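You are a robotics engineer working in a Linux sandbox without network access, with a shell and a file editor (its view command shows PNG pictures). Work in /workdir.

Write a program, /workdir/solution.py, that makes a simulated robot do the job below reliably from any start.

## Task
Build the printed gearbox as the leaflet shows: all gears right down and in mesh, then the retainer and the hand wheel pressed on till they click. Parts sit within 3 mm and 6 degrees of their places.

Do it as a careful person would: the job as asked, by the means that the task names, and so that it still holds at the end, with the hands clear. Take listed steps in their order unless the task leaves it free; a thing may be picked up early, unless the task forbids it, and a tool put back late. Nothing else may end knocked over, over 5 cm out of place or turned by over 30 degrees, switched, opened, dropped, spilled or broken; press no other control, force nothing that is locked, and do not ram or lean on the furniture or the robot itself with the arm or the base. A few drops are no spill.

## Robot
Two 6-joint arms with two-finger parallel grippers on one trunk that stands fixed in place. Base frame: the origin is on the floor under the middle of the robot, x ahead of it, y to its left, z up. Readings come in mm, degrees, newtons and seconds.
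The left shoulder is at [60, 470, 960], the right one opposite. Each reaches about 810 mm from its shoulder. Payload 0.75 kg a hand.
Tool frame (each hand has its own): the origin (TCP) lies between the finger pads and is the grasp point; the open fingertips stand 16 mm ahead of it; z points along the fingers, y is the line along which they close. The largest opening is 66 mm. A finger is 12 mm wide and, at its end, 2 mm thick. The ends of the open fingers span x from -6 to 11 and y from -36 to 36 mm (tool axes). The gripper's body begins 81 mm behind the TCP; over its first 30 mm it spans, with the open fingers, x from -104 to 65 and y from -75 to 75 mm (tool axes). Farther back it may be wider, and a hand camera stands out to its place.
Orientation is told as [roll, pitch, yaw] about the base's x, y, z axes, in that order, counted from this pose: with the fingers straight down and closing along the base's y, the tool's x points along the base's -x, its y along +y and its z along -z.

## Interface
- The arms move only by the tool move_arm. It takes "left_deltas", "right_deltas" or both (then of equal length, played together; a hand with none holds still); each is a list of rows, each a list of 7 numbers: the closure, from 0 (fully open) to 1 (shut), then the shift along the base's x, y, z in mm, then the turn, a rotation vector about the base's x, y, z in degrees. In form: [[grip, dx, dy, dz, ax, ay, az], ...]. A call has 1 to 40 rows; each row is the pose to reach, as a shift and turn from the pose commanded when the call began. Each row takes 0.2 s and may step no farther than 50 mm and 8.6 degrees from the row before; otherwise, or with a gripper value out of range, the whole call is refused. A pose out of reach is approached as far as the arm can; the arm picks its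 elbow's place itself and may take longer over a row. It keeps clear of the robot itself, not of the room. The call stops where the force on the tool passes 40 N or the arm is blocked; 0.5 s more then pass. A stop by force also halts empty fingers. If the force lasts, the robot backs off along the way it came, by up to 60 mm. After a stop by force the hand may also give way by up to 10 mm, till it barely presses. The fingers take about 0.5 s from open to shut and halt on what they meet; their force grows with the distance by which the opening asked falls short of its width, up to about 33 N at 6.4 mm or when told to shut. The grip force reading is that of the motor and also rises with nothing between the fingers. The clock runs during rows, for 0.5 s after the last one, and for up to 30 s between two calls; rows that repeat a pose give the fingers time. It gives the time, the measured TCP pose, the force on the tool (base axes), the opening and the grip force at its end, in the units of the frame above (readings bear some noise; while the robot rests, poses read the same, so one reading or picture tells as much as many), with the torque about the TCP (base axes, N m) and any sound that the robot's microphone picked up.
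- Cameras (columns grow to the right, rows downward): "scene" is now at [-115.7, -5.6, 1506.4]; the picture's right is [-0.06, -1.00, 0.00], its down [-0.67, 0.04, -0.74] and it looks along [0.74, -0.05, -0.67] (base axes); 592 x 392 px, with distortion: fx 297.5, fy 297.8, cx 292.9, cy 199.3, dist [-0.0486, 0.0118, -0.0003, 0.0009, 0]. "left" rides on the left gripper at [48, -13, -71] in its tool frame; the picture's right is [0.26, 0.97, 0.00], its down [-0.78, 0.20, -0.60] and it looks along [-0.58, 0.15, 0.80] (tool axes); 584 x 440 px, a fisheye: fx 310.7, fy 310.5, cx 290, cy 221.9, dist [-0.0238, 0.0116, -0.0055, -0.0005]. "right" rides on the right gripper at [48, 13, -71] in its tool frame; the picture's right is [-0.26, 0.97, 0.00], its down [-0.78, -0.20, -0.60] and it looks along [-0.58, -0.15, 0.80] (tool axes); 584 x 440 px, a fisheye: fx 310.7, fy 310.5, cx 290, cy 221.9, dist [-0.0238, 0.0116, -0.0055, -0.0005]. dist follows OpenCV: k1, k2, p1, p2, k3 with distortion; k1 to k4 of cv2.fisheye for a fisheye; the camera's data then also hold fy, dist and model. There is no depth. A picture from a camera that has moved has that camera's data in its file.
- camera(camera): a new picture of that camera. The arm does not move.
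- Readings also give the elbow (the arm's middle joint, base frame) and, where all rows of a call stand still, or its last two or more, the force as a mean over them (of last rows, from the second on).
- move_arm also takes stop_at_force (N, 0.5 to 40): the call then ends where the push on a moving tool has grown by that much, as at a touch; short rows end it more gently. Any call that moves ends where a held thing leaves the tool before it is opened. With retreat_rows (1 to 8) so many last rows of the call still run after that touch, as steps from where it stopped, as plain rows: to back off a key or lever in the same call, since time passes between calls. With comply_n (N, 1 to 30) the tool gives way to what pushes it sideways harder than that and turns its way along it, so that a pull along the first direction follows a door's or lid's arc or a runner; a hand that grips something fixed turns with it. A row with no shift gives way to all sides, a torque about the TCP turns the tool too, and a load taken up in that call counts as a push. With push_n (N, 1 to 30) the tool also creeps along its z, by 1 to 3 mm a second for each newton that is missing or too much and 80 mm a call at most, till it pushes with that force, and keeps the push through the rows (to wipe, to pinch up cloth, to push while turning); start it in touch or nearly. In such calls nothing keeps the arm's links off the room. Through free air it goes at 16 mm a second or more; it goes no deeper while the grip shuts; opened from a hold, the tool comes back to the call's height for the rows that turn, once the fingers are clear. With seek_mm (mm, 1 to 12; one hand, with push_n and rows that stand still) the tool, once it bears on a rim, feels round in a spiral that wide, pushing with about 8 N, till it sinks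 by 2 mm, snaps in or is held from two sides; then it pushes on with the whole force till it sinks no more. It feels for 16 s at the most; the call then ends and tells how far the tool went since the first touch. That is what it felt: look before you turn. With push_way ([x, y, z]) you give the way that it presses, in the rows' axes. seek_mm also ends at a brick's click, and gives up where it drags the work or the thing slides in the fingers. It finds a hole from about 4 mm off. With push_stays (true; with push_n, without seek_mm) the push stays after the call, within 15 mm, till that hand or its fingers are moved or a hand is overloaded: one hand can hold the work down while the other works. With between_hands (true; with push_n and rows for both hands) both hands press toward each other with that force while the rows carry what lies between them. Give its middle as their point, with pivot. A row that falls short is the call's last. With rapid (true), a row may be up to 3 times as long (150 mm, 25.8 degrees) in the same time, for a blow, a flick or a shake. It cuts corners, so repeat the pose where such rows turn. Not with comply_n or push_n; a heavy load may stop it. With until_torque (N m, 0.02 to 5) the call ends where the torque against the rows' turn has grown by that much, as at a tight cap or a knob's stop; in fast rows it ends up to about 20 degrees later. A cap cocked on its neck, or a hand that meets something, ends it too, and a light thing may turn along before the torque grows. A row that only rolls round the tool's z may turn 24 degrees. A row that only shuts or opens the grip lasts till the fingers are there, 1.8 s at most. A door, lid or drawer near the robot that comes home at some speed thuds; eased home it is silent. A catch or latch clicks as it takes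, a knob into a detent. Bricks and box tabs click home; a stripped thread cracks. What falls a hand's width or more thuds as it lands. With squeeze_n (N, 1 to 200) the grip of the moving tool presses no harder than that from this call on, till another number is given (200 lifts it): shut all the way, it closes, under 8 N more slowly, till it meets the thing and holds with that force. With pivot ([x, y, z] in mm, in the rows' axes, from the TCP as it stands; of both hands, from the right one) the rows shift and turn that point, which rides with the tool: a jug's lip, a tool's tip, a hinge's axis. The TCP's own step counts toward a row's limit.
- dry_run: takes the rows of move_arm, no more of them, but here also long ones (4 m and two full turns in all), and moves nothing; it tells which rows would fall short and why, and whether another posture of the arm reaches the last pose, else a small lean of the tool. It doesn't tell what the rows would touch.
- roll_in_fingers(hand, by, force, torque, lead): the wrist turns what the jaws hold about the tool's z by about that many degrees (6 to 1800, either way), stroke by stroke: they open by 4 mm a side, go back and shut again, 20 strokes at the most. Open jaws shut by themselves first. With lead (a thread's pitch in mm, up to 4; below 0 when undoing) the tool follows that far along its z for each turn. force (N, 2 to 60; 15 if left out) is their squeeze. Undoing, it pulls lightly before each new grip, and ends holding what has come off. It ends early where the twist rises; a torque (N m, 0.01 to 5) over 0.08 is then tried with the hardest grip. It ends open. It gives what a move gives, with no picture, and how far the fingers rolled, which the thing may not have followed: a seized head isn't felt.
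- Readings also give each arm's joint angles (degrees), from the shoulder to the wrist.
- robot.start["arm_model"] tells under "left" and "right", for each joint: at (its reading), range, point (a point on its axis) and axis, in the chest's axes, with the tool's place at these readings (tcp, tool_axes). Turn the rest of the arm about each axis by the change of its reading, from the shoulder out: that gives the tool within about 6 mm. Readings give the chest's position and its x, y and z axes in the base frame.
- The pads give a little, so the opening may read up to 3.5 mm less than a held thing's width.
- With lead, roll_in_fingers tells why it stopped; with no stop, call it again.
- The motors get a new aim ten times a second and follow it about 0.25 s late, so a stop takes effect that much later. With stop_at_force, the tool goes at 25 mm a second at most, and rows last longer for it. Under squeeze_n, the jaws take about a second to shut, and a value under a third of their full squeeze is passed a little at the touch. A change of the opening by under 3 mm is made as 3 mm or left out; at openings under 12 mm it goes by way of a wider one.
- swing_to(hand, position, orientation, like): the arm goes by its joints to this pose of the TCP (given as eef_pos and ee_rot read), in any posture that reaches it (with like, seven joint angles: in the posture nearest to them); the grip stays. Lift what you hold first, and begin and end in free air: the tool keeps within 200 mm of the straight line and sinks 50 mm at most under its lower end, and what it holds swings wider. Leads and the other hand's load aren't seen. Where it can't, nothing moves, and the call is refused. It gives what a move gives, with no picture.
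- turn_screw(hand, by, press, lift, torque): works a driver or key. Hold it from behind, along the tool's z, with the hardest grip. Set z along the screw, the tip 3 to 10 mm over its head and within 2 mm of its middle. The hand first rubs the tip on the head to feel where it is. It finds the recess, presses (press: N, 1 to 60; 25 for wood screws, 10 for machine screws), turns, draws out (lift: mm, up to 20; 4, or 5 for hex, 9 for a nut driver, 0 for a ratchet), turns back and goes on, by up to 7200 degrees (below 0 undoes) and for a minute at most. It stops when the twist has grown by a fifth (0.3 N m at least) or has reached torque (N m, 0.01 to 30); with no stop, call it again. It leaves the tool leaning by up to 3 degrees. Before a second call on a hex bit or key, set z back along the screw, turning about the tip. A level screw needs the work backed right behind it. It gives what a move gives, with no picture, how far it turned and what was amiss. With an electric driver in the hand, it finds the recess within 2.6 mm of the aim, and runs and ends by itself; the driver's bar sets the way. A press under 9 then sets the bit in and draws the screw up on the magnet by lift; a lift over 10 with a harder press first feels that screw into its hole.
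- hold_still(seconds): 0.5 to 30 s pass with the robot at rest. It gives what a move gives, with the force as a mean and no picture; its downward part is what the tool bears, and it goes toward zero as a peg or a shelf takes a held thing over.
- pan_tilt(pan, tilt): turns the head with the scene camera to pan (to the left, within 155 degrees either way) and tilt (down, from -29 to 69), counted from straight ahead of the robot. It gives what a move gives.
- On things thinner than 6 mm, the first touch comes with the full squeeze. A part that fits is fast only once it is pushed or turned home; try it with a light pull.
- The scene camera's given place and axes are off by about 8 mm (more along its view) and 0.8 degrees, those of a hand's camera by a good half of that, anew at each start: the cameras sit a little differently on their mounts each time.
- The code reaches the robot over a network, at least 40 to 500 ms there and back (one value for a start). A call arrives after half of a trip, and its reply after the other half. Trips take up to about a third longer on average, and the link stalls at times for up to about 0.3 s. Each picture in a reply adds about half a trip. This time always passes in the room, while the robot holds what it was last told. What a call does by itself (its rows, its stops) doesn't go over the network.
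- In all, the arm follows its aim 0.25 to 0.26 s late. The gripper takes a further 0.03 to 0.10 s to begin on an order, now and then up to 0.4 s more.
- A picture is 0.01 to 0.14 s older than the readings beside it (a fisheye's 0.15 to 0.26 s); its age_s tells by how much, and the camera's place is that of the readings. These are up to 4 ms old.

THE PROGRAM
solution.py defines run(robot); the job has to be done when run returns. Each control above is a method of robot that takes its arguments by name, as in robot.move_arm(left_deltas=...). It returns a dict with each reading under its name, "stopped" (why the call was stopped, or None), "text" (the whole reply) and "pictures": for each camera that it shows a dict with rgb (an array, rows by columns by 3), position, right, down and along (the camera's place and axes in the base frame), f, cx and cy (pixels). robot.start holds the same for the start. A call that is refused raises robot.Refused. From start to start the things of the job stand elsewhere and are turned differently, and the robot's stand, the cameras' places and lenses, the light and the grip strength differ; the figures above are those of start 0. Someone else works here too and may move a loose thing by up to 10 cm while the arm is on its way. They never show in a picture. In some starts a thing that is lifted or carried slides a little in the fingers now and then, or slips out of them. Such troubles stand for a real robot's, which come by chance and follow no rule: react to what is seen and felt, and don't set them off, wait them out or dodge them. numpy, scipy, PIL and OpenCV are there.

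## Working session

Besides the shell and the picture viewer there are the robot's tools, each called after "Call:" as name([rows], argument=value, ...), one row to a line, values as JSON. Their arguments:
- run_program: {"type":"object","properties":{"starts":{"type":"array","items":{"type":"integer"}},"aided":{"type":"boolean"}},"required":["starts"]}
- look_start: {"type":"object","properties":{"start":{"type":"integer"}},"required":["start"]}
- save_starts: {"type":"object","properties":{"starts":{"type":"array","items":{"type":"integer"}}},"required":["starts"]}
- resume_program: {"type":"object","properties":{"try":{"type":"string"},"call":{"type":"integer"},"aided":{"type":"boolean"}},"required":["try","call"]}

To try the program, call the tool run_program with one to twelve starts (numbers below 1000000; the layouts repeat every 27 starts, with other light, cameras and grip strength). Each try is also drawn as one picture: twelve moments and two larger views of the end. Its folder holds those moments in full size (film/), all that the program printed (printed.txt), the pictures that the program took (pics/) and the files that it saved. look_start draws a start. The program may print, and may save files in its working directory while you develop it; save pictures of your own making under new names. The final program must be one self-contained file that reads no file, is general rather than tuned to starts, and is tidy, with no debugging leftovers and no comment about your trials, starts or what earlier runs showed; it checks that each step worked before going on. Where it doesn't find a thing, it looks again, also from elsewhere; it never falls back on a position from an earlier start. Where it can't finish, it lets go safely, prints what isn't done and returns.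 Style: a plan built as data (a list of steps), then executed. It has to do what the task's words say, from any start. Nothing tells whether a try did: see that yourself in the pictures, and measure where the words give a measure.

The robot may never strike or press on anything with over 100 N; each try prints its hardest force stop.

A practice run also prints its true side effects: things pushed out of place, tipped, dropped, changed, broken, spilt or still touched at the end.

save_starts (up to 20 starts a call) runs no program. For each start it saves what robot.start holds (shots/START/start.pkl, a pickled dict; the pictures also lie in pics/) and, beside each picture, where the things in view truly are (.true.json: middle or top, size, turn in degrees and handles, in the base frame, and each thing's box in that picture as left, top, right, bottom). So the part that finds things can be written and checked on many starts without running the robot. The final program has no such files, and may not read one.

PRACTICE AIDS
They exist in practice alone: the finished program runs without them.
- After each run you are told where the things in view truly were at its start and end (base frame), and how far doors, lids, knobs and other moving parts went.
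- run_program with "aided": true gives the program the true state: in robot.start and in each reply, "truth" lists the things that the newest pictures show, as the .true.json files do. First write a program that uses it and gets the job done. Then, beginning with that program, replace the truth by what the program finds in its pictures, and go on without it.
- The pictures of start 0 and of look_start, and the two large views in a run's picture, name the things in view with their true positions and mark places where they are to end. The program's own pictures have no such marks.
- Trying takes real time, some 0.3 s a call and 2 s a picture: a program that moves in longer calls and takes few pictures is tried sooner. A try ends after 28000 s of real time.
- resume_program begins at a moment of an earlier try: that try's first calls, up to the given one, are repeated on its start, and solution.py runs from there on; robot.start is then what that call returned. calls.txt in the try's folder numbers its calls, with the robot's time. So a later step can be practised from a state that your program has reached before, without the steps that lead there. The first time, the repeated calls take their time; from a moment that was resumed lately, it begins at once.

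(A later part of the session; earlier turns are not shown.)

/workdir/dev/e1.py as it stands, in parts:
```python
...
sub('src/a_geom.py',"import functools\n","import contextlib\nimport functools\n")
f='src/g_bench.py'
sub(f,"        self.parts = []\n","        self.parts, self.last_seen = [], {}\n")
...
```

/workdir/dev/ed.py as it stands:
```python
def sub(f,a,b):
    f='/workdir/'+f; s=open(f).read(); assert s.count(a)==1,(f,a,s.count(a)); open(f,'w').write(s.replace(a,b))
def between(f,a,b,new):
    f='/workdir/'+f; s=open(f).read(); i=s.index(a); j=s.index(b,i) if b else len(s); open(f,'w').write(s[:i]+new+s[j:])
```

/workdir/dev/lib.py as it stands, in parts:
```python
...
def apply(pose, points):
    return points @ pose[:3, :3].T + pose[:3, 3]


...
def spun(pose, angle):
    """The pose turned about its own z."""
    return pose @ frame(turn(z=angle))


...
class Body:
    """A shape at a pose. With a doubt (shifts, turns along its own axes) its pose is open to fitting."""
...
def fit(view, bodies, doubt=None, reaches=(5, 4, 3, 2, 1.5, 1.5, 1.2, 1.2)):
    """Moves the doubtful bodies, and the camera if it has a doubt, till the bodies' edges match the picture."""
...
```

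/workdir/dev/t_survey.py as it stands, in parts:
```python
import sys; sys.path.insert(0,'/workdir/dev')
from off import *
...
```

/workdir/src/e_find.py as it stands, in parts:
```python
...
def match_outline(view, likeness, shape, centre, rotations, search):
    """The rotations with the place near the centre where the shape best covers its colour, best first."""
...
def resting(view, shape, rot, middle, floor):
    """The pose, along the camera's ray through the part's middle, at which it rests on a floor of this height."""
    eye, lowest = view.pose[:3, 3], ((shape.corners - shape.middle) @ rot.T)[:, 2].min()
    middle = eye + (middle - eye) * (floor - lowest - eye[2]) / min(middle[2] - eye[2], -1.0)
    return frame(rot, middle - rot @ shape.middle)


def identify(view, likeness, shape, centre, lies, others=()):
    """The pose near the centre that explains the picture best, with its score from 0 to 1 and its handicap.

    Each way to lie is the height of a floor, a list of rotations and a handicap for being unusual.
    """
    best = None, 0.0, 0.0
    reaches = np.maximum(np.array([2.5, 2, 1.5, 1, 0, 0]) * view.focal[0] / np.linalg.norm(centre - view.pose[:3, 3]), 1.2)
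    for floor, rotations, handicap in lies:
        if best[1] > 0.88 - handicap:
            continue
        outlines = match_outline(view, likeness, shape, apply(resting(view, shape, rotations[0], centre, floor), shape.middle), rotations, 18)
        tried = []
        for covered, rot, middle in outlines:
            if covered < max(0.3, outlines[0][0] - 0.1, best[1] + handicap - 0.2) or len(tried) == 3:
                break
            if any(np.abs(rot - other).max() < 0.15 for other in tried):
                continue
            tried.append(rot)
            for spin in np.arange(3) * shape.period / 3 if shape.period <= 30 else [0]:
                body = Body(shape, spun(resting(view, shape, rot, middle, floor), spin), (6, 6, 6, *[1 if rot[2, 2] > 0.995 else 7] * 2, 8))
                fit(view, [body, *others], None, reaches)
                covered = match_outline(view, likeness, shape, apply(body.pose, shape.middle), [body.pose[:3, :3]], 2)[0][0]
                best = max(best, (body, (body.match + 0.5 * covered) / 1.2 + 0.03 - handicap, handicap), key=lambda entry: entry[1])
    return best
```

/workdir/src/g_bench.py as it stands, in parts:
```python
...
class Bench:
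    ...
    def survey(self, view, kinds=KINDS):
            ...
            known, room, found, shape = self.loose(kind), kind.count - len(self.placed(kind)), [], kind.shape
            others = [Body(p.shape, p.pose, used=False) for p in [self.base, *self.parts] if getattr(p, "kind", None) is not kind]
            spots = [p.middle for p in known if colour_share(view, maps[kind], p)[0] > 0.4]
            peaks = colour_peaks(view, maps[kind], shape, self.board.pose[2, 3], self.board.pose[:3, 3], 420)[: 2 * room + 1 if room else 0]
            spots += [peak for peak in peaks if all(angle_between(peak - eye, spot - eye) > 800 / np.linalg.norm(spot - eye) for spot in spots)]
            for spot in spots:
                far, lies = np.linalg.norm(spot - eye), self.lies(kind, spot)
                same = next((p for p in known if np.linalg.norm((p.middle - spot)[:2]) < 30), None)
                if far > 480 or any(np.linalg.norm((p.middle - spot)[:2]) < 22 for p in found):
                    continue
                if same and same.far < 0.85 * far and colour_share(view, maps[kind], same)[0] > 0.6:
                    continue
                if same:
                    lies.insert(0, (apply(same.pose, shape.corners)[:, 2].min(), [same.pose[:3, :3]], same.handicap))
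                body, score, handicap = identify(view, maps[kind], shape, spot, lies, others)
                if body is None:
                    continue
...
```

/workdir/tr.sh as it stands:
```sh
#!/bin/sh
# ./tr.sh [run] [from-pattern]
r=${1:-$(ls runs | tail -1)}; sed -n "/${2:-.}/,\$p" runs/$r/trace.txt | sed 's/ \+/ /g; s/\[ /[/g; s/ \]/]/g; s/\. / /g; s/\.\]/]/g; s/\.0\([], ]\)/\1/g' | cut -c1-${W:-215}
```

```bash
cd /workdir && cat > /tmp/e.py <<'EOF'
import sys; sys.path.insert(0,'/workdir/dev')
from ed import *
between('src/e_find.py','    best = None, 0.0, 0.0\n',None,'''    found = [(None, 0.0, 0.0)]
    reaches = np.maximum(np.array([2.5, 2, 1.5, 1, 0, 0]) * view.focal[0] / np.linalg.norm(centre - view.pose[:3, 3]), 1.2)
    spins = np.array([0, -1, 1]) * shape.period / 3 if shape.period <= 30 else np.zeros(1)

    def tried(pose, handicap):
        body = Body(shape, pose, (6, 6, 6, *[1 if pose[2, 2] > 0.995 else 7] * 2, 8))
        fit(view, [body, *others], None, reaches)
        covered = match_outline(view, likeness, shape, apply(body.pose, shape.middle), [body.pose[:3, :3]], 2)[0][0]
        return body, (body.match + 0.5 * covered) / 1.2 + 0.03 - handicap, handicap

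    def score(entry):
        return entry[1]

    for floor, rotations, handicap in lies:
        best = max(found, key=score)[1]
        if best > 0.88 - handicap:
            continue
        outlines = match_outline(view, likeness, shape, apply(resting(view, shape, rotations[0], centre, floor), shape.middle), rotations, 18)
        starts = []
        for covered, rot, middle in outlines:
            if covered >= max(0.3, outlines[0][0] - 0.1, best + handicap - 0.2) and all(np.abs(rot - s[:3, :3]).max() > 0.15 for s in starts):
                starts.append(resting(view, shape, rot, middle, floor))
        entries = [tried(spun(start, spin), handicap) for start in starts[:3] for spin in spins]
        if entries and best - 0.15 < max(entries, key=score)[1] < 0.88 - handicap:
            entries += [tried(spun(max(entries, key=score)[0].pose, spin / 2), handicap) for spin in spins]
        found += entries
    return max(found, key=score)

''')
sub('src/g_bench.py','''any(np.linalg.norm((p.middle - spot)[:2]) < 22 for p in found):''','''any(np.linalg.norm((p.middle - spot)[:2]) < 22 and p.score > 0.7 for p in found):''')
EOF
python3 /tmp/e.py; ./mk.sh; time python3 dev/t_survey.py all 025 024
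```

```text
12 57 retain true 0 far 267 None
18 27 hand w true 0 far 265 None
18 29 hand w true 0 far 265 None
8 24 planet true 24 far 165 None
('sun gear', False) 5 ok 1.00 score [0.78 0.84 0.88] t 0.4
('ring gear', False) 13 ok 1.00 score [0.49 0.88 0.92] t 0.1
('hand wheel', False) 31 ok 0.94 score [0.62 0.83 0.86] t 0.9
('planet gear', False) 32 ok 1.00 score [0.86 0.92 0.95] t 0.6
('retainer', False) 13 ok 0.92 score [0.69 0.82 0.86] t 1.2
('sun gear', True) 20 ok 1.00 score [0.77 0.79 0.8 ] t 0.4
('hand wheel', True) 22 ok 1.00 score [0.68 0.72 0.82] t 1.0
('planet gear', True) 24 ok 0.96 score [0.85 0.87 0.89] t 1.0
real	1m10.905s
user	2m10.062s
sys	0m0.277s
```

Call:
run_program(starts=[5,7,12,13,17,18,22,1,15,16,2,4], aided=true)

```text
start 5: the program ran to its end; ended at 509 s after 274 calls; force stops 0; side effects: none; picture: runs/028_start5/film.png
truly, at the start (base frame, mm): sun gear middle [402.0, 118.0, 773.0], turned -120.0 degrees; planet gear middle [429.0, -155.0, 762.0], turned 93.0 degrees; planet gear middle [472.0, -255.0, 762.0], turned -73.0 degrees; planet gear middle [628.0, -165.0, 762.0], turned -56.0 degrees; ring gear middle [631.0, 107.0, 757.0], turned -8.0 degrees; three-armed retainer middle [600.0, -257.0, 763.0], turned -70.0 degrees; hand wheel middle [495.0, 62.0, 759.0], turned 101.0 degrees; gearbox base middle [555.0, -60.0, 771.0], turned -90.0 degrees; gearbox kit board middle [550.0, -60.0, 745.0], turned -90.0 degrees; folded teal t-shirt middle [522.0, -500.0, 792.0], turned -90.0 degrees; folded teal t-shirt middle [533.0, -501.0, 771.0], turned -89.0 degrees; folded teal t-shirt middle [524.0, -498.0, 750.0], turned -91.0 degrees
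truly, at the end (base frame, mm): sun gear middle [559.0, -59.0, 789.0], turned -118.0 degrees; planet gear middle [589.0, -59.0, 772.0], turned 106.0 degrees; planet gear middle [545.0, -86.0, 772.0], turned -72.0 degrees; planet gear middle [544.0, -34.0, 772.0], turned -74.0 degrees; ring gear middle [560.0, -60.0, 767.0], turned -18.0 degrees; three-armed retainer middle [570.0, -59.0, 788.0], turned -90.0 degrees; hand wheel middle [559.0, -59.0, 816.0], turned 82.0 degrees; folded teal t-shirt middle [522.0, -500.0, 792.0], turned -90.0 degrees; teal t-shirt middle [565.0, 423.0, 779.0], its own corners (two of the hem, then the upper outer ends) [[561.0, 343.0, 746.0], [542.0, 419.0, 745.0], [664.0, 440.0, 745.0], [492.0, 363.0, 747.0]], the middle of its top edge [618.0, 514.0, 745.0], 17% lying open; folded teal t-shirt middle [533.0, -501.0, 771.0], turned -89.0 degrees; washing tub middle [575.0, 415.0, 770.0], turned 0.0 degrees; folded teal t-shirt middle [524.0, -498.0, 750.0], turned -91.0 degrees; gearbox base middle [559.0, -59.0, 771.0], turned -89.0 degrees; boxed spool middle [350.0, 746.0, 1055.0], turned 0.0 degrees; gearbox kit board middle [550.0, -60.0, 745.0], turned -90.0 degrees; boxed spool middle [265.0, 740.0, 1055.0], turned 0.0 degrees
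The gearbox is built.

start 7: the program ran to its end; ended at 314 s after 54 calls; force stops 0; side effects: none; picture: runs/028_start7/film.png
truly, at the start (base frame, mm): sun gear middle [352.0, 129.0, 752.0], turned -46.0 degrees; planet gear middle [475.0, -175.0, 762.0], turned -90.0 degrees; planet gear middle [472.0, -255.0, 762.0], turned -73.0 degrees; planet gear middle [628.0, -165.0, 762.0], turned -56.0 degrees; ring gear middle [621.0, 87.0, 757.0], turned 25.0 degrees; three-armed retainer middle [600.0, -256.0, 763.0], turned -70.0 degrees; hand wheel middle [427.0, 55.0, 759.0], turned 147.0 degrees; folded teal t-shirt middle [522.0, -500.0, 792.0], turned -90.0 degrees; folded teal t-shirt middle [533.0, -501.0, 771.0], turned -89.0 degrees; folded teal t-shirt middle [525.0, -497.0, 750.0], turned -91.0 degrees; gearbox base middle [555.0, -60.0, 771.0], turned -90.0 degrees; gearbox kit board middle [550.0, -60.0, 745.0], turned -90.0 degrees
truly, at the end (base frame, mm): sun gear middle [352.0, 129.0, 752.0], turned -46.0 degrees; planet gear middle [475.0, -175.0, 762.0], turned -90.0 degrees; planet gear middle [472.0, -255.0, 762.0], turned -73.0 degrees; planet gear middle [628.0, -165.0, 762.0], turned -56.0 degrees; ring gear middle [621.0, 87.0, 757.0], turned 25.0 degrees; three-armed retainer middle [600.0, -256.0, 763.0], turned -70.0 degrees; hand wheel middle [427.0, 55.0, 759.0], turned 147.0 degrees; teal t-shirt middle [565.0, 424.0, 779.0], its own corners (two of the hem, then the upper outer ends) [[560.0, 343.0, 746.0], [542.0, 419.0, 745.0], [663.0, 440.0, 745.0], [492.0, 363.0, 747.0]], the middle of its top edge [618.0, 514.0, 745.0], 17% lying open; folded teal t-shirt middle [522.0, -500.0, 792.0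], turned -90.0 degrees; washing tub middle [575.0, 415.0, 770.0], turned 0.0 degrees; folded teal t-shirt middle [533.0, -501.0, 771.0], turned -89.0 degrees; folded teal t-shirt middle [525.0, -497.0, 750.0], turned -91.0 degrees; gearbox base middle [555.0, -60.0, 771.0], turned -90.0 degrees; boxed spool middle [350.0, 746.0, 1055.0], turned 0.0 degrees; gearbox kit board middle [550.0, -60.0, 745.0], turned -90.0 degrees; boxed spool middle [435.0, 754.0, 1055.0], turned 0.0 degrees
Stopped: there is no way to take the sun gear. Not done: sun gear onto the centre pin; first planet gear onto a tall pin; second planet gear onto a tall pin; third planet gear onto a tall pin; ring gear round the planets; retainer pressed on till it clicks; hand wheel pressed on till it clicks.

start 12: the program ran to its end; ended at 527 s after 281 calls; force stops 0; side effects: none; picture: runs/028_start12/film.png
truly, at the start (base frame, mm): sun gear middle [403.0, 238.0, 773.0], turned -41.0 degrees; planet gear middle [442.0, -74.0, 762.0], turned -126.0 degrees; planet gear middle [459.0, -163.0, 762.0], turned -41.0 degrees; planet gear middle [628.0, -65.0, 762.0], turned -56.0 degrees; ring gear middle [609.0, 230.0, 757.0], turned 125.0 degrees; three-armed retainer middle [600.0, -156.0, 763.0], turned -70.0 degrees; hand wheel middle [491.0, 186.0, 759.0], turned 120.0 degrees; gearbox base middle [555.0, 40.0, 771.0], turned -90.0 degrees; gearbox kit board middle [550.0, 40.0, 745.0], turned -90.0 degrees; folded teal t-shirt middle [522.0, -400.0, 792.0], turned -90.0 degrees; teal t-shirt middle [565.0, 524.0, 779.0], its own corners (two of the hem, then the upper outer ends) [[560.0, 443.0, 746.0], [542.0, 519.0, 745.0], [663.0, 540.0, 745.0],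 [492.0, 463.0, 747.0]], the middle of its top edge [618.0, 614.0, 745.0], 17% lying open; folded teal t-shirt middle [533.0, -401.0, 771.0], turned -89.0 degrees; folded teal t-shirt middle [525.0, -397.0, 750.0], turned -91.0 degrees
truly, at the end (base frame, mm): sun gear middle [556.0, 41.0, 789.0], turned -60.0 degrees; planet gear middle [585.0, 40.0, 772.0], turned -168.0 degrees; planet gear middle [541.0, 67.0, 772.0], turned -18.0 degrees; planet gear middle [540.0, 15.0, 772.0], turned -46.0 degrees; ring gear middle [556.0, 41.0, 767.0], turned 88.0 degrees; three-armed retainer middle [550.0, 51.0, 788.0], turned 29.0 degrees; hand wheel middle [556.0, 41.0, 816.0], turned 118.0 degrees; folded teal t-shirt middle [522.0, -400.0, 792.0], turned -90.0 degrees; folded teal t-shirt middle [533.0, -401.0, 771.0], turned -89.0 degrees; folded teal t-shirt middle [525.0, -397.0, 750.0], turned -91.0 degrees; teal t-shirt middle [565.0, 524.0, 779.0], its own corners (two of the hem, then the upper outer ends) [[560.0, 443.0, 746.0], [542.0, 519.0, 745.0], [663.0, 540.0, 745.0], [492.0, 463.0, 747.0]], the middle of its top edge [618.0, 614.0, 745.0], 17% lying open; washing tub middle [575.0, 515.0, 770.0], turned 0.0 degrees; gearbox base middle [555.0, 41.0, 771.0], turned -91.0 degrees; gearbox kit board middle [550.0, 40.0, 745.0], turned -90.0 degrees
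The gearbox is built.

start 13: the program ran to its end; ended at 529 s after 276 calls; force stops 0; side effects: none; picture: runs/028_start13/film.png
truly, at the start (base frame, mm): sun gear middle [442.0, 246.0, 779.0], turned -65.0 degrees; planet gear middle [446.0, -93.0, 762.0], turned -35.0 degrees; planet gear middle [472.0, -155.0, 762.0], turned -73.0 degrees; planet gear middle [628.0, -65.0, 762.0], turned -56.0 degrees; ring gear middle [610.0, 256.0, 757.0], turned 10.0 degrees; three-armed retainer middle [600.0, -157.0, 763.0], turned -70.0 degrees; hand wheel middle [418.0, 173.0, 757.0], turned 31.0 degrees; folded teal t-shirt middle [522.0, -400.0, 792.0], turned -90.0 degrees; folded teal t-shirt middle [533.0, -401.0, 771.0], turned -89.0 degrees; teal t-shirt middle [565.0, 523.0, 779.0], its own corners (two of the hem, then the upper outer ends) [[561.0, 443.0, 746.0], [542.0, 519.0, 745.0], [664.0, 540.0, 745.0], [492.0, 463.0, 747.0]], the middle of its top edge [618.0, 614.0, 745.0], 17% lying open; folded teal t-shirt middle [524.0, -398.0, 750.0], turned -91.0 degrees; washing tub middle [575.0, 515.0, 770.0], turned 0.0 degrees; gearbox base middle [555.0, 40.0, 771.0], turned -90.0 degrees; gearbox kit board middle [550.0, 40.0, 745.0], turned -90.0 degrees
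truly, at the end (base frame, mm): sun gear middle [555.0, 40.0, 789.0], turned -83.0 degrees; planet gear middle [584.0, 40.0, 772.0], turned -81.0 degrees; planet gear middle [540.0, 66.0, 772.0], turned -52.0 degrees; planet gear middle [539.0, 14.0, 772.0], turned -53.0 degrees; ring gear middle [554.0, 40.0, 767.0], turned -22.0 degrees; three-armed retainer middle [549.0, 49.0, 788.0], turned 29.0 degrees; hand wheel middle [555.0, 40.0, 816.0], turned 121.0 degrees; folded teal t-shirt middle [522.0, -400.0, 792.0], turned -90.0 degrees; folded teal t-shirt middle [533.0, -401.0, 771.0], turned -89.0 degrees; folded teal t-shirt middle [524.0, -398.0, 750.0], turned -91.0 degrees; teal t-shirt middle [565.0, 523.0, 779.0], its own corners (two of the hem, then the upper outer ends) [[561.0, 443.0, 746.0], [542.0, 519.0, 745.0], [664.0, 540.0, 745.0], [492.0, 463.0, 747.0]], the middle of its top edge [618.0, 614.0, 745.0], 17% lying open; washing tub middle [575.0, 515.0, 770.0], turned 0.0 degrees; gearbox base middle [555.0, 40.0, 771.0], turned -91.0 degrees; gearbox kit board middle [550.0, 40.0, 745.0], turned -90.0 degrees
The gearbox is built.

start 17: the program ran to its end; ended at 556 s after 261 calls; force stops 0; side effects: none; picture: runs/028_start17/film.png
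truly, at the start (base frame, mm): sun gear middle [484.0, 160.0, 779.0], turned 4.0 degrees; planet gear middle [406.0, -90.0, 757.0], turned 55.0 degrees; planet gear middle [472.0, -205.0, 762.0], turned -73.0 degrees; planet gear middle [628.0, -115.0, 762.0], turned -56.0 degrees; ring gear middle [606.0, 163.0, 757.0], turned 46.0 degrees; three-armed retainer middle [600.0, -207.0, 763.0], turned -70.0 degrees; hand wheel middle [417.0, 132.0, 756.0], turned -149.0 degrees; gearbox base middle [555.0, -10.0, 771.0], turned -90.0 degrees; gearbox kit board middle [550.0, -10.0, 745.0], turned -90.0 degrees; folded teal t-shirt middle [522.0, -450.0, 792.0], turned -90.0 degrees; folded teal t-shirt middle [533.0, -451.0, 771.0], turned -89.0 degrees; folded teal t-shirt middle [524.0, -448.0, 750.0], turned -91.0 degrees; teal t-shirt middle [565.0, 473.0, 779.0], its own corners (two of the hem, then the upper outer ends) [[561.0, 393.0, 746.0], [542.0, 469.0, 745.0], [664.0, 490.0, 745.0], [492.0, 413.0, 747.0]], the middle of its top edge [618.0, 564.0, 745.0], 17% lying open
truly, at the end (base frame, mm): sun gear middle [558.0, -13.0, 789.0], turned -31.0 degrees; planet gear middle [542.0, -38.0, 772.0], turned 105.0 degrees; planet gear middle [543.0, 14.0, 772.0], turned -48.0 degrees; planet gear middle [587.0, -13.0, 772.0], turned 13.0 degrees; ring gear middle [558.0, -13.0, 767.0], turned 38.0 degrees; three-armed retainer middle [552.0, -3.0, 788.0], turned 28.0 degrees; hand wheel middle [558.0, -13.0, 816.0], turned -29.0 degrees; folded teal t-shirt middle [522.0, -450.0, 792.0], turned -90.0 degrees; folded teal t-shirt middle [533.0, -451.0, 771.0], turned -89.0 degrees; folded teal t-shirt middle [524.0, -448.0, 750.0], turned -91.0 degrees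; teal t-shirt middle [565.0, 473.0, 779.0], its own corners (two of the hem, then the upper outer ends) [[561.0, 393.0, 746.0], [542.0, 469.0, 745.0], [664.0, 490.0, 745.0], [492.0, 413.0, 747.0]], the middle of its top edge [618.0, 564.0, 745.0], 17% lying open; washing tub middle [575.0, 465.0, 770.0], turned 0.0 degrees; gearbox base middle [557.0, -13.0, 771.0], turned -92.0 degrees
The gearbox is built.

start 18: the program ran to its end; ended at 237 s after 52 calls; force stops 0; side effects: none; picture: runs/028_start18/film.png
truly, at the start (base frame, mm): sun gear middle [355.0, 154.0, 752.0], turned -50.0 degrees; planet gear middle [436.0, -180.0, 762.0], turned -136.0 degrees; planet gear middle [472.0, -255.0, 762.0], turned -73.0 degrees; planet gear middle [628.0, -165.0, 762.0], turned -56.0 degrees; ring gear middle [584.0, 154.0, 757.0], turned -109.0 degrees; three-armed retainer middle [600.0, -257.0, 763.0], turned -70.0 degrees; hand wheel middle [461.0, 88.0, 759.0], turned 56.0 degrees; folded teal t-shirt middle [522.0, -500.0, 792.0], turned -90.0 degrees; folded teal t-shirt middle [533.0, -501.0, 771.0], turned -89.0 degrees; gearbox base middle [555.0, -60.0, 771.0], turned -90.0 degrees; gearbox kit board middle [550.0, -60.0, 745.0], turned -90.0 degrees; folded teal t-shirt middle [524.0, -498.0, 750.0], turned -91.0 degrees; teal t-shirt middle [565.0, 423.0, 779.0], its own corners (two of the hem, then the upper outer ends) [[561.0, 343.0, 746.0], [542.0, 419.0, 745.0], [664.0, 440.0, 745.0], [492.0, 363.0, 747.0]], the middle of its top edge [618.0, 514.0, 745.0], 17% lying open; washing tub middle [575.0, 415.0, 770.0], turned 0.0 degrees
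truly, at the end (base frame, mm): sun gear middle [355.0, 154.0, 752.0], turned -50.0 degrees; planet gear middle [436.0, -180.0, 762.0], turned -136.0 degrees; planet gear middle [472.0, -255.0, 762.0], turned -73.0 degrees; planet gear middle [628.0, -165.0, 762.0], turned -56.0 degrees; ring gear middle [584.0, 154.0, 757.0], turned -109.0 degrees; three-armed retainer middle [600.0, -257.0, 763.0], turned -70.0 degrees; hand wheel middle [461.0, 88.0, 759.0], turned 56.0 degrees; teal t-shirt middle [565.0, 423.0, 779.0], its own corners (two of the hem, then the upper outer ends) [[561.0, 343.0, 746.0], [542.0, 419.0, 745.0], [664.0, 440.0, 745.0], [492.0, 363.0, 747.0]], the middle of its top edge [618.0, 514.0, 745.0], 17% lying open; folded teal t-shirt middle [522.0, -500.0, 792.0], turned -90.0 degrees; washing tub middle [575.0, 415.0, 770.0], turned 0.0 degrees; folded teal t-shirt middle [533.0, -501.0, 771.0], turned -89.0 degrees; folded teal t-shirt middle [524.0, -498.0, 750.0], turned -91.0 degrees; gearbox base middle [555.0, -60.0, 771.0], turned -90.0 degrees; boxed spool middle [350.0, 746.0, 1055.0], turned 0.0 degrees; gearbox kit board middle [550.0, -60.0, 745.0], turned -90.0 degrees; boxed spool middle [435.0, 754.0, 1055.0], turned 0.0 degrees
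Stopped: there is no way to take the sun gear. Not done: sun gear onto the centre pin; first planet gear onto a tall pin; second planet gear onto a tall pin; third planet gear onto a tall pin; ring gear round the planets; retainer pressed on till it clicks; hand wheel pressed on till it clicks.

start 22: the program ran to its end; ended at 518 s after 274 calls; force stops 0; side effects: none; picture: runs/028_start22/film.png
truly, at the start (base frame, mm): sun gear middle [466.0, 118.0, 779.0], turned -79.0 degrees; planet gear middle [395.0, -142.0, 752.0], turned 145.0 degrees; planet gear middle [414.0, -242.0, 758.0], turned 132.0 degrees; planet gear middle [628.0, -165.0, 762.0], turned -56.0 degrees; ring gear middle [599.0, 158.0, 757.0], turned -155.0 degrees; three-armed retainer middle [600.0, -257.0, 763.0], turned -70.0 degrees; hand wheel middle [451.0, 49.0, 759.0], turned -10.0 degrees; gearbox base middle [555.0, -60.0, 771.0], turned -90.0 degrees; gearbox kit board middle [550.0, -60.0, 745.0], turned -90.0 degrees
truly, at the end (base frame, mm): sun gear middle [556.0, -61.0, 789.0], turned -75.0 degrees; planet gear middle [586.0, -62.0, 772.0], turned 147.0 degrees; planet gear middle [541.0, -87.0, 772.0], turned 147.0 degrees; planet gear middle [542.0, -35.0, 772.0], turned -60.0 degrees; ring gear middle [556.0, -61.0, 767.0], turned 144.0 degrees; three-armed retainer middle [567.0, -62.0, 788.0], turned -92.0 degrees; hand wheel middle [556.0, -61.0, 816.0], turned -4.0 degrees; teal t-shirt middle [565.0, 423.0, 779.0], its own corners (two of the hem, then the upper outer ends) [[561.0, 343.0, 746.0], [542.0, 419.0, 745.0], [664.0, 440.0, 745.0], [492.0, 363.0, 747.0]], the middle of its top edge [618.0, 514.0, 745.0], 17%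 lying open; folded teal t-shirt middle [522.0, -500.0, 792.0], turned -90.0 degrees; folded teal t-shirt middle [533.0, -501.0, 771.0], turned -89.0 degrees; washing tub middle [575.0, 415.0, 770.0], turned 0.0 degrees; folded teal t-shirt middle [524.0, -498.0, 750.0], turned -91.0 degrees; gearbox base middle [557.0, -61.0, 771.0], turned -91.0 degrees; gearbox kit board middle [550.0, -60.0, 745.0], turned -90.0 degrees; boxed spool middle [350.0, 746.0, 1055.0], turned 0.0 degrees; boxed spool middle [435.0, 754.0, 1055.0], turned 0.0 degrees
The gearbox is built.

start 1: the program ran to its end; ended at 536 s after 273 calls; force stops 0; side effects: none; picture: runs/028_start1/film.png
truly, at the start (base frame, mm): sun gear middle [407.0, 220.0, 769.0], turned -25.0 degrees; planet gear middle [406.0, -37.0, 757.0], turned 81.0 degrees; planet gear middle [472.0, -155.0, 762.0], turned -73.0 degrees; planet gear middle [628.0, -65.0, 762.0], turned -56.0 degrees; ring gear middle [596.0, 201.0, 757.0], turned 78.0 degrees; three-armed retainer middle [600.0, -157.0, 763.0], turned -70.0 degrees; hand wheel middle [471.0, 181.0, 759.0], turned -136.0 degrees; folded teal t-shirt middle [522.0, -400.0, 792.0], turned -90.0 degrees; teal t-shirt middle [565.0, 523.0, 779.0], its own corners (two of the hem, then the upper outer ends) [[561.0, 443.0, 746.0], [542.0, 519.0, 745.0], [664.0, 540.0, 745.0], [492.0, 463.0, 747.0]], the middle of its top edge [618.0, 614.0, 745.0], 17% lying open; folded teal t-shirt middle [533.0, -401.0, 771.0], turned -89.0 degrees; washing tub middle [575.0, 515.0, 770.0], turned 0.0 degrees; folded teal t-shirt middle [524.0, -398.0, 750.0], turned -91.0 degrees; gearbox base middle [555.0, 40.0, 771.0], turned -90.0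 degrees; gearbox kit board middle [550.0, 40.0, 745.0], turned -90.0 degrees
truly, at the end (base frame, mm): sun gear middle [560.0, 43.0, 789.0], turned -45.0 degrees; planet gear middle [589.0, 41.0, 772.0], turned 112.0 degrees; planet gear middle [546.0, 70.0, 772.0], turned -38.0 degrees; planet gear middle [543.0, 19.0, 772.0], turned -38.0 degrees; ring gear middle [559.0, 43.0, 767.0], turned 79.0 degrees; three-armed retainer middle [555.0, 53.0, 788.0], turned 26.0 degrees; hand wheel middle [560.0, 43.0, 816.0], turned -124.0 degrees; folded teal t-shirt middle [522.0, -400.0, 792.0], turned -90.0 degrees; folded teal t-shirt middle [533.0, -401.0, 771.0], turned -89.0 degrees; folded teal t-shirt middle [524.0, -398.0, 750.0], turned -91.0 degrees; teal t-shirt middle [565.0, 523.0, 779.0], its own corners (two of the hem, then the upper outer ends) [[561.0, 443.0, 746.0], [542.0, 519.0, 745.0], [664.0, 540.0, 745.0], [492.0, 463.0, 747.0]], the middle of its top edge [618.0, 614.0, 745.0], 17% lying open; washing tub middle [575.0, 515.0, 770.0], turned 0.0 degrees; gearbox base middle [559.0, 43.0, 771.0], turned -94.0 degrees; gearbox kit board middle [550.0, 40.0, 745.0], turned -90.0 degrees
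The gearbox is built.

start 15: the program ran to its end; ended at 506 s after 261 calls; force stops 0; side effects: none; picture: runs/028_start15/film.png
truly, at the start (base frame, mm): sun gear middle [402.0, 103.0, 773.0], turned -131.0 degrees; planet gear middle [487.0, -165.0, 762.0], turned -71.0 degrees; planet gear middle [472.0, -255.0, 762.0], turned -73.0 degrees; planet gear middle [628.0, -165.0, 762.0], turned -56.0 degrees; ring gear middle [590.0, 120.0, 757.0], turned -86.0 degrees; three-armed retainer middle [600.0, -256.0, 763.0], turned -70.0 degrees; hand wheel middle [478.0, 58.0, 759.0], turned -90.0 degrees; gearbox base middle [555.0, -60.0, 771.0], turned -90.0 degrees; gearbox kit board middle [550.0, -60.0, 745.0], turned -90.0 degrees; teal t-shirt middle [565.0, 424.0, 779.0], its own corners (two of the hem, then the upper outer ends) [[560.0, 343.0, 746.0], [542.0, 419.0, 745.0], [663.0, 440.0, 745.0], [492.0, 363.0, 747.0]], the middle of its top edge [618.0, 514.0, 745.0], 17% lying open; washing tub middle [575.0, 415.0, 770.0], turned 0.0 degrees
truly, at the end (base frame, mm): sun gear middle [558.0, -57.0, 789.0], turned -147.0 degrees; planet gear middle [588.0, -57.0, 772.0], turned -46.0 degrees; planet gear middle [543.0, -83.0, 772.0], turned -48.0 degrees; planet gear middle [543.0, -32.0, 772.0], turned -75.0 degrees; ring gear middle [557.0, -57.0, 767.0], turned -120.0 degrees; three-armed retainer middle [569.0, -57.0, 788.0], turned -89.0 degrees; hand wheel middle [558.0, -57.0, 816.0], turned -94.0 degrees; teal t-shirt middle [565.0, 424.0, 779.0], its own corners (two of the hem, then the upper outer ends) [[560.0, 343.0, 746.0], [542.0, 419.0, 745.0], [663.0, 440.0, 745.0], [492.0, 363.0, 747.0]],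 the middle of its top edge [618.0, 514.0, 745.0], 17% lying open; folded teal t-shirt middle [522.0, -500.0, 792.0], turned -90.0 degrees; washing tub middle [575.0, 415.0, 770.0], turned 0.0 degrees; folded teal t-shirt middle [533.0, -501.0, 771.0], turned -89.0 degrees; folded teal t-shirt middle [525.0, -497.0, 750.0], turned -91.0 degrees; gearbox base middle [558.0, -58.0, 771.0], turned -89.0 degrees; gearbox kit board middle [550.0, -60.0, 745.0], turned -90.0 degrees
The gearbox is built.

start 16: the program ran to its end; ended at 537 s after 292 calls; force stops 0; side effects: none; picture: runs/028_start16/film.png
truly, at the start (base frame, mm): sun gear middle [404.0, 158.0, 769.0], turned -60.0 degrees; planet gear middle [417.0, -124.0, 759.0], turned 124.0 degrees; planet gear middle [472.0, -205.0, 762.0], turned -73.0 degrees; planet gear middle [628.0, -115.0, 762.0], turned -56.0 degrees; ring gear middle [595.0, 125.0, 757.0], turned 96.0 degrees; three-armed retainer middle [600.0, -207.0, 763.0], turned -70.0 degrees; hand wheel middle [478.0, 108.0, 759.0], turned -90.0 degrees; gearbox base middle [555.0, -10.0, 771.0], turned -90.0 degrees; gearbox kit board middle [550.0, -10.0, 745.0], turned -90.0 degrees; teal t-shirt middle [565.0, 473.0, 779.0], its own corners (two of the hem, then the upper outer ends) [[561.0, 393.0, 746.0], [542.0, 469.0, 745.0], [664.0, 490.0, 745.0], [492.0, 413.0, 747.0]], the middle of its top edge [618.0, 564.0, 745.0], 17% lying open; folded teal t-shirt middle [522.0, -450.0, 792.0], turned -90.0 degrees; washing tub middle [575.0, 465.0, 770.0], turned 0.0 degrees; folded teal t-shirt middle [533.0, -451.0, 771.0], turned -89.0 degrees; folded teal t-shirt middle [524.0, -448.0, 750.0], turned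 -91.0 degrees
truly, at the end (base frame, mm): sun gear middle [557.0, -9.0, 789.0], turned -95.0 degrees; planet gear middle [541.0, -34.0, 772.0], turned 166.0 degrees; planet gear middle [587.0, -10.0, 772.0], turned 16.0 degrees; planet gear middle [543.0, 17.0, 772.0], turned -43.0 degrees; ring gear middle [557.0, -9.0, 767.0], turned 89.0 degrees; three-armed retainer middle [552.0, 0.0, 788.0], turned 28.0 degrees; hand wheel middle [557.0, -9.0, 816.0], turned -124.0 degrees; folded teal t-shirt middle [522.0, -450.0, 792.0], turned -90.0 degrees; folded teal t-shirt middle [533.0, -451.0, 771.0], turned -89.0 degrees; folded teal t-shirt middle [524.0, -448.0, 750.0], turned -91.0 degrees; teal t-shirt middle [565.0, 473.0, 779.0], its own corners (two of the hem, then the upper outer ends) [[561.0, 393.0, 746.0], [542.0, 469.0, 745.0], [664.0, 490.0, 745.0], [492.0, 413.0, 747.0]], the middle of its top edge [618.0, 564.0, 745.0], 17% lying open; washing tub middle [575.0, 465.0, 770.0], turned 0.0 degrees; gearbox base middle [557.0, -9.0, 771.0], turned -92.0 degrees; gearbox kit board middle [550.0, -10.0, 745.0], turned -90.0 degrees
The gearbox is built.

start 2: the program ran to its end; ended at 524 s after 276 calls; force stops 0; side effects: none; picture: runs/028_start2/film.png
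truly, at the start (base frame, mm): sun gear middle [439.0, 141.0, 779.0], turned 22.0 degrees; planet gear middle [384.0, -176.0, 752.0], turned 31.0 degrees; planet gear middle [472.0, -255.0, 762.0], turned -73.0 degrees; planet gear middle [628.0, -165.0, 762.0], turned -56.0 degrees; ring gear middle [581.0, 100.0, 757.0], turned 86.0 degrees; three-armed retainer middle [600.0, -257.0, 763.0], turned -70.0 degrees; hand wheel middle [476.0, 76.0, 759.0], turned -113.0 degrees; gearbox base middle [555.0, -60.0, 771.0], turned -90.0 degrees; gearbox kit board middle [550.0, -60.0, 745.0], turned -90.0 degrees; teal t-shirt middle [565.0, 423.0, 779.0], its own corners (two of the hem, then the upper outer ends) [[561.0, 343.0, 746.0], [542.0, 419.0, 745.0], [664.0, 440.0, 745.0], [492.0, 363.0, 747.0]], the middle of its top edge [618.0, 514.0, 745.0], 17% lying open
truly, at the end (base frame, mm): sun gear middle [557.0, -60.0, 789.0], turned 30.0 degrees; planet gear middle [587.0, -60.0, 772.0], turned 47.0 degrees; planet gear middle [543.0, -86.0, 772.0], turned -42.0 degrees; planet gear middle [542.0, -35.0, 772.0], turned -74.0 degrees; ring gear middle [558.0, -60.0, 767.0], turned 51.0 degrees; three-armed retainer middle [568.0, -60.0, 788.0], turned -90.0 degrees; hand wheel middle [557.0, -60.0, 816.0], turned -115.0 degrees; teal t-shirt middle [565.0, 423.0, 779.0], its own corners (two of the hem, then the upper outer ends) [[561.0, 343.0, 746.0], [542.0, 419.0, 745.0], [664.0, 440.0, 745.0], [492.0, 363.0, 747.0]], the middle of its top edge [618.0, 514.0, 745.0], 17% lying open; folded teal t-shirt middle [522.0, -500.0, 792.0], turned -90.0 degrees; folded teal t-shirt middle [533.0, -501.0, 771.0], turned -89.0 degrees; washing tub middle [575.0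, 415.0, 770.0], turned 0.0 degrees; folded teal t-shirt middle [524.0, -498.0, 750.0], turned -91.0 degrees; gearbox base middle [557.0, -60.0, 771.0], turned -90.0 degrees; gearbox kit board middle [550.0, -60.0, 745.0], turned -90.0 degrees; boxed spool middle [435.0, 754.0, 1055.0], turned 0.0 degrees; boxed spool middle [520.0, 753.0, 1055.0], turned 0.0 degrees
The gearbox is built.

start 4: the program ran to its end; ended at 649 s after 279 calls; force stops 0; side effects: none; picture: runs/028_start4/film.png
truly, at the start (base frame, mm): sun gear middle [472.0, 145.0, 779.0], turned -79.0 degrees; planet gear middle [375.0, -169.0, 752.0], turned 71.0 degrees; planet gear middle [472.0, -255.0, 762.0], turned -73.0 degrees; planet gear middle [628.0, -165.0, 762.0], turned -56.0 degrees; ring gear middle [620.0, 154.0, 757.0], turned -177.0 degrees; three-armed retainer middle [600.0, -257.0, 763.0], turned -70.0 degrees; hand wheel middle [433.0, 87.0, 759.0], turned 127.0 degrees; teal t-shirt middle [565.0, 423.0, 779.0], its own corners (two of the hem, then the upper outer ends) [[561.0, 343.0, 746.0], [542.0, 419.0, 745.0], [664.0, 440.0, 745.0], [492.0, 363.0, 747.0]], the middle of its top edge [618.0, 514.0, 745.0], 17% lying open; folded teal t-shirt middle [522.0, -500.0, 792.0], turned -90.0 degrees; washing tub middle [575.0, 415.0, 770.0], turned 0.0 degrees; folded teal t-shirt middle [533.0, -501.0, 771.0], turned -89.0 degrees; folded teal t-shirt middle [524.0, -498.0, 750.0], turned -91.0 degrees; gearbox base middle [555.0, -60.0, 771.0], turned -90.0 degrees; gearbox kit board middle [550.0, -60.0, 745.0], turned -90.0 degrees
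truly, at the end (base frame, mm): sun gear middle [559.0, -59.0, 789.0], turned -113.0 degrees; planet gear middle [543.0, -85.0, 772.0], turned 97.0 degrees; planet gear middle [588.0, -59.0, 772.0], turned -51.0 degrees; planet gear middle [544.0, -33.0, 772.0], turned -83.0 degrees; ring gear middle [559.0, -59.0, 767.0], turned 118.0 degrees; three-armed retainer middle [569.0, -59.0, 788.0], turned -91.0 degrees; hand wheel middle [559.0, -59.0, 816.0], turned 117.0 degrees; teal t-shirt middle [565.0, 423.0, 779.0], its own corners (two of the hem, then the upper outer ends) [[561.0, 343.0, 746.0], [542.0, 419.0, 745.0], [664.0, 440.0, 745.0], [492.0, 363.0, 747.0]], the middle of its top edge [618.0, 514.0, 745.0], 17% lying open; folded teal t-shirt middle [522.0, -500.0, 792.0], turned -90.0 degrees; folded teal t-shirt middle [533.0, -501.0, 771.0], turned -89.0 degrees; washing tub middle [575.0, 415.0, 770.0], turned 0.0 degrees; folded teal t-shirt middle [524.0, -498.0, 750.0], turned -91.0 degrees; gearbox base middle [559.0, -59.0, 771.0], turned -91.0 degrees; gearbox kit board middle [550.0, -60.0, 745.0], turned -90.0 degrees
The gearbox is built.
```

```bash
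cd /workdir; python3 dev/sum.py 028; W=200 ./tr.sh 028_start7 | head -30; W=200 ./tr.sh 028_start18 | sed -n 1,16p; ls runs/028_start7/*.pkl; grep -h -A12 '"sun gear"' shots/7/pics/000_scene.true.json | head -40
```

```text
1 | ok 273 calls 249+920s a0.42 h0.42 i0.55 | e L.x. L.x. R.. R.. L.. R..* L..*
2 | ok 276 calls 314+924s a0.39 h0.38 i0.46 | e R.. Rxx.. R.. R.. L.. R..x* R..*
4 | ok 279 calls 310+1064s a0.51 h0.44 i0.51 | - L.. R.. R... R.. eL.. R.x.* Rxx..*
5 | ok 274 calls 315+822s a0.46 h0.43 i0.5 | ee R.. R... R.. Rx. L.. R...* R..*
7 | Stopped: there is no way to take the sun gear. Not done: sun gear onto the centre pin; fir 54 calls 434+228s a1 h1 i1 | e eeeeeeee
      32 !approach there is no way to take the sun gear 
      36 !approach there is no way to take the sun gear 
      40 !approach there is no way to take the sun gear 
      42 !approach there is no way to take the sun gear 
      44 !approach there is no way to take the sun gear 
      46 !approach there is no way to take the sun gear 
      50 !approach there is no way to take the sun gear 
      52 !approach there is no way to take the sun gear 
12 | ok 281 calls 282+877s a0.49 h0.46 i0.56 | e L.. L.. R.. R.. eL.. ?R.x.* L..*
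      198 !take the retainer is not between the fingers 
13 | ok 276 calls 295+915s a0.47 h0.45 i0.56 | e L.. L.. R.. R.. eL.. R..* L..*
15 | ok 261 calls 328+889s a0.49 h0.5 i0.52 | e R.. R/.. R.x. R.. L.. R..* R..*
16 | ok 292 calls 328+930s a0.4 h0.41 i0.52 | e L.. R.. Rx.. R..x L.. R.xx* L...*
17 | ok 261 calls 341+896s a0.37 h0.4 i0.46 | ee L.x R.. R.. R.. eL.. R..* L...*
18 | Stopped: there is no way to take the sun gear. Not done: sun gear onto the centre pin; fir 52 calls 387+175s a1 h1 i1 | e eeeeeeeeee
      32 !approach there is no way to take the sun gear 
      34 !approach there is no way to take the sun gear 
      38 !approach there is no way to take the sun gear 
      42 !approach there is no way to take the sun gear 
      44 !approach there is no way to take the sun gear 
      46 !approach there is no way to take the sun gear 
      48 !approach there is no way to take the sun gear 
      50 !approach there is no way to take the sun gear 
22 | ok 274 calls 305+884s a0.47 h0.5 i0.51 | ee R.. R.. R.. R.. Lx.. R...* R..*
[0 0+0s] == find the base and the parts
[25 131+49s] base [555 -66.7 750.8] -0.62 board [548.5 -64.5 750.8] left [-0.7 0.4 -1.2 -0.1 -0.6 0.2] [43.8 -15 -67.6] right [0.4 0.2 -0.2 -2.9 1.2 -0.7] [53.1 19.7 -76.5]
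[25 131+49s] sun ge [383.4 124.3 762.3] tilt 100 yaw -12 s0.53 d376
[25 131+49s] planet [474.2 -179.9 750.8] tilt 0 yaw -2 s0.89 d237
[25 131+49s] planet [626.4 -172.2 750.8] tilt 1 yaw 3 s0.88 d216
[25 131+49s] planet [470.3 -258.7 750.8] tilt 0 yaw 14 s0.81 d289
[25 131+49s] ring g [622.3 79.7 751.8] tilt 1 yaw 5 s0.48 d200
[25 131+49s] retain [587.4 -266 751] tilt 0 yaw 20 s0.77 d264
[25 131+49s] hand w [427.3 48.9 752.1] tilt 0 yaw 0 s0.53 d191
[27 149+66s] examined sun ge [383.4 124.3 762.3] tilt 100 yaw -12 s0.53 dinf -> sun ge [382 124.2 760.5] tilt 101 yaw -11 s0.79 d157
[27 149+66s] == sun gear onto the centre pin
[27 161+66s] plan left sun ge [382 124.2 760.5] tilt 101 yaw -11 s0.79 d157 cost 4.2 pick hd 3 ln 36 open 34 -> spot [449 -63] hd -215 ln 65 drop 0 q [51 85 30]
[30 166+79s] looked -> sun ge [384 124.1 761] tilt 105 yaw -13 s0.88 d158
[30 181+79s] plan None
[30 195+79s] plan None
[32 200+97s] examined sun ge [384 124.1 761] tilt 105 yaw -13 s0.88 dinf -> sun ge [383.6 124 761.6] tilt 100 yaw 13 s0.70 d182
[32 200+97s] TROUBLE in approach there is no way to take the sun gear
[32 200+97s] RECOVER [('left', 66, None), ('right', 66, None)]
[32 210+97s] plan left sun ge [383.6 124 761.6] tilt 100 yaw 13 s0.70 d182 cost 3.7 pick hd -1 ln 35 open 34 -> spot [448 -88] hd -215 ln 65 drop 0 q [55 78 29]
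[34 221+106s] looked -> sun ge [383.9 124 760.9] tilt 105 yaw 17 s0.88 d134
[34 260+106s] plan None
[34 282+106s] plan None
[36 284+124s] examined sun ge [383.9 124 760.9] tilt 105 yaw 17 s0.88 dinf -> sun ge [385.4 124.5 762] tilt 102 yaw 15 s0.69 d170
[36 284+124s] TROUBLE in approach there is no way to take the sun gear
[36 284+124s] RECOVER [('left', 66, None), ('right', 66, None)]
[36 287+124s] plan left sun ge [385.4 124.5 762] tilt 102 yaw 15 s0.69 d170 cost 4.1 pick hd -0 ln 37 open 34 -> spot [448 -88] hd -215 ln 65 drop 0 q [55 78 29]
[38 290+134s] looked -> sun ge [384.2 123.6 760.7] tilt 105 yaw 17 s0.87 d158
[38 300+134s] plan None
[38 310+134s] plan None
[40 316+151s] examined sun ge [384.2 123.6 760.7] tilt 105 yaw 17 s0.87 dinf -> sun ge [383.5 123.8 760] tilt 104 yaw 16 s0.83 d157
[0 0+0s] == find the base and the parts
[25 137+43s] base [550 -61.7 748.1] -0.01 board [544.2 -60.8 748.1] left [0.5 -0 -0 -1.8 1 -2.5] [49.8 -9.6 -78.8] right [-0.1 0.1 0.3 0 0.9 -5.7] [49.6 10.4 -68.9]
[25 137+43s] sun ge [378.7 150.3 759.6] tilt 104 yaw 10 s0.63 d406
[25 137+43s] planet [622.9 -166.5 748.2] tilt 1 yaw 5 s0.97 d212
[25 137+43s] planet [467.5 -256.4 748.1] tilt 0 yaw 16 s0.97 d272
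[25 137+43s] planet [431.6 -181.9 748.2] tilt 1 yaw 14 s0.87 d216
[25 137+43s] ring g [579.3 152.7 748.8] tilt 1 yaw 0 s0.66 d251
[25 137+43s] retain [585.1 -261.3 748.3] tilt 0 yaw 20 s0.90 d252
[25 137+43s] hand w [456.4 87.8 748.2] tilt 0 yaw -0 s0.81 d242
[27 149+60s] examined sun ge [378.7 150.3 759.6] tilt 104 yaw 10 s0.63 dinf -> sun ge [378.8 151.3 760.9] tilt 101 yaw 15 s0.87 d181
[27 149+60s] == sun gear onto the centre pin
[27 155+60s] plan left sun ge [378.8 151.3 760.9] tilt 101 yaw 15 s0.87 d181 cost 5.7 pick hd -1 ln 37 open 34 -> spot [444 -86] hd -215 ln 65 drop 0 q [55 79 28]
[30 161+70s] looked -> sun ge [379.2 151.4 758.2] tilt 104 yaw 12 s0.87 d135
[30 177+70s] plan None
[30 190+70s] plan None
[32 194+88s] examined sun ge [379.2 151.4 758.2] tilt 104 yaw 12 s0.87 dinf -> sun ge [379.3 152.2 759.7] tilt 102 yaw 11 s0.79 d183
runs/028_start7/data.pkl
runs/028_start7/snap_000_step.pkl
runs/028_start7/snap_027_step.pkl
runs/028_start7/states.pkl
{"time_s": 0.0, "things": [{"name": "sun gear", "centre": [352.0, 129.0, 752.0], "size": [34.0, 34.0, 58.0], "yaw": -46.0, "tilt": 104, "foot_top_z": [725.0, 780.0], "box": [227, 230, 238, 250]}, {"name": "planet gear", "centre": [475.0, -175.0, 762.0], "size": [34.0, 34.0, 24.0], "yaw": -90.0, "tilt": 0, "foot_top_z": [750.0, 774.0], "box": [315, 197, 326, 206]}, {"name": "planet gear", "centre": [472.0, -255.0, 762.0], "size": [34.0, 34.0, 24.0], "yaw": -73.0, "tilt": 0, "foot_top_z": [750.0, 774.0], "box": [338, 195, 348, 204]}, {"name": "planet gear", "centre": [628.0, -165.0, 762.0], "size": [34.0, 34.0, 24.0], "yaw": -56.0, "tilt": 0, "foot_top_z": [750.0, 774.0], "box": [307, 167, 315, 176]}, {"name": "ring gear", "centre": [621.0, 87.0, 757.0], "size": [108.0, 108.0, 14.0], "yaw": 25.0, "tilt": 0, "foot_top_z":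 [750.0, 764.0], "box": [231, 167, 260, 190]}, {"name": "three-armed retainer", "centre": [600.0, -256.0, 763.0], "size": [100.0, 86.0, 26.0], "yaw": -70.0, "tilt": 0, "foot_top_z": [750.0, 775.0], "box": [328, 166, 352, 186]}, {"name": "hand wheel", "centre": [427.0, 55.0, 759.0], "size": [34.0, 34.0, 19.0], "yaw": 147.0, "tilt": 0, "foot_top_z": [750.0, 769.0], "box": [250, 213, 260, 224]}, {"name": "folded teal t-shirt", "centre": [522.0, -500.0, 792.0], "size": [215.0, 244.0, 21.0], "yaw": -90.0, "tilt": 0, "foot_top_z": [781.0, 802.0], "box": [372, 155, 445, 204]}, {"name": "folded teal t-shirt", "centre": [533.0, -501.0, 771.0], "size": [215.0, 244.0, 21.0], "yaw": -89.0, "tilt": 0, "foot_top_z": [759.0, 783.0], "box": [370, 162, 442, 206]}, {"name": "folded teal t-shirt", "centre": [525.0, -497.0, 750.0], "size": [215.0, 244.0, 21.0], "yaw": -91.0, "tilt": 0, "foot_top_z": [738.0, 762.0], "box": [370, 170, 439, 211]}, {"name": "gearbox base", "centre": [555.0, -60.0, 771.0], "size": [122.0, 122.0, 42.0], "yaw": -90.0, "tilt": 0, "foot_top_z": [750.0, 792.0], "box": [269, 174, 302, 201]}, {"name": "gearbox kit board", "centre": [550.0, -60.0, 745.0], "size": [540.0, 250.0, 10.0], "yaw": -90.0, "tilt": 0, "foot_top_z": [740.0, 750.0], "box": [210, 161, 367, 226]}]}
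```

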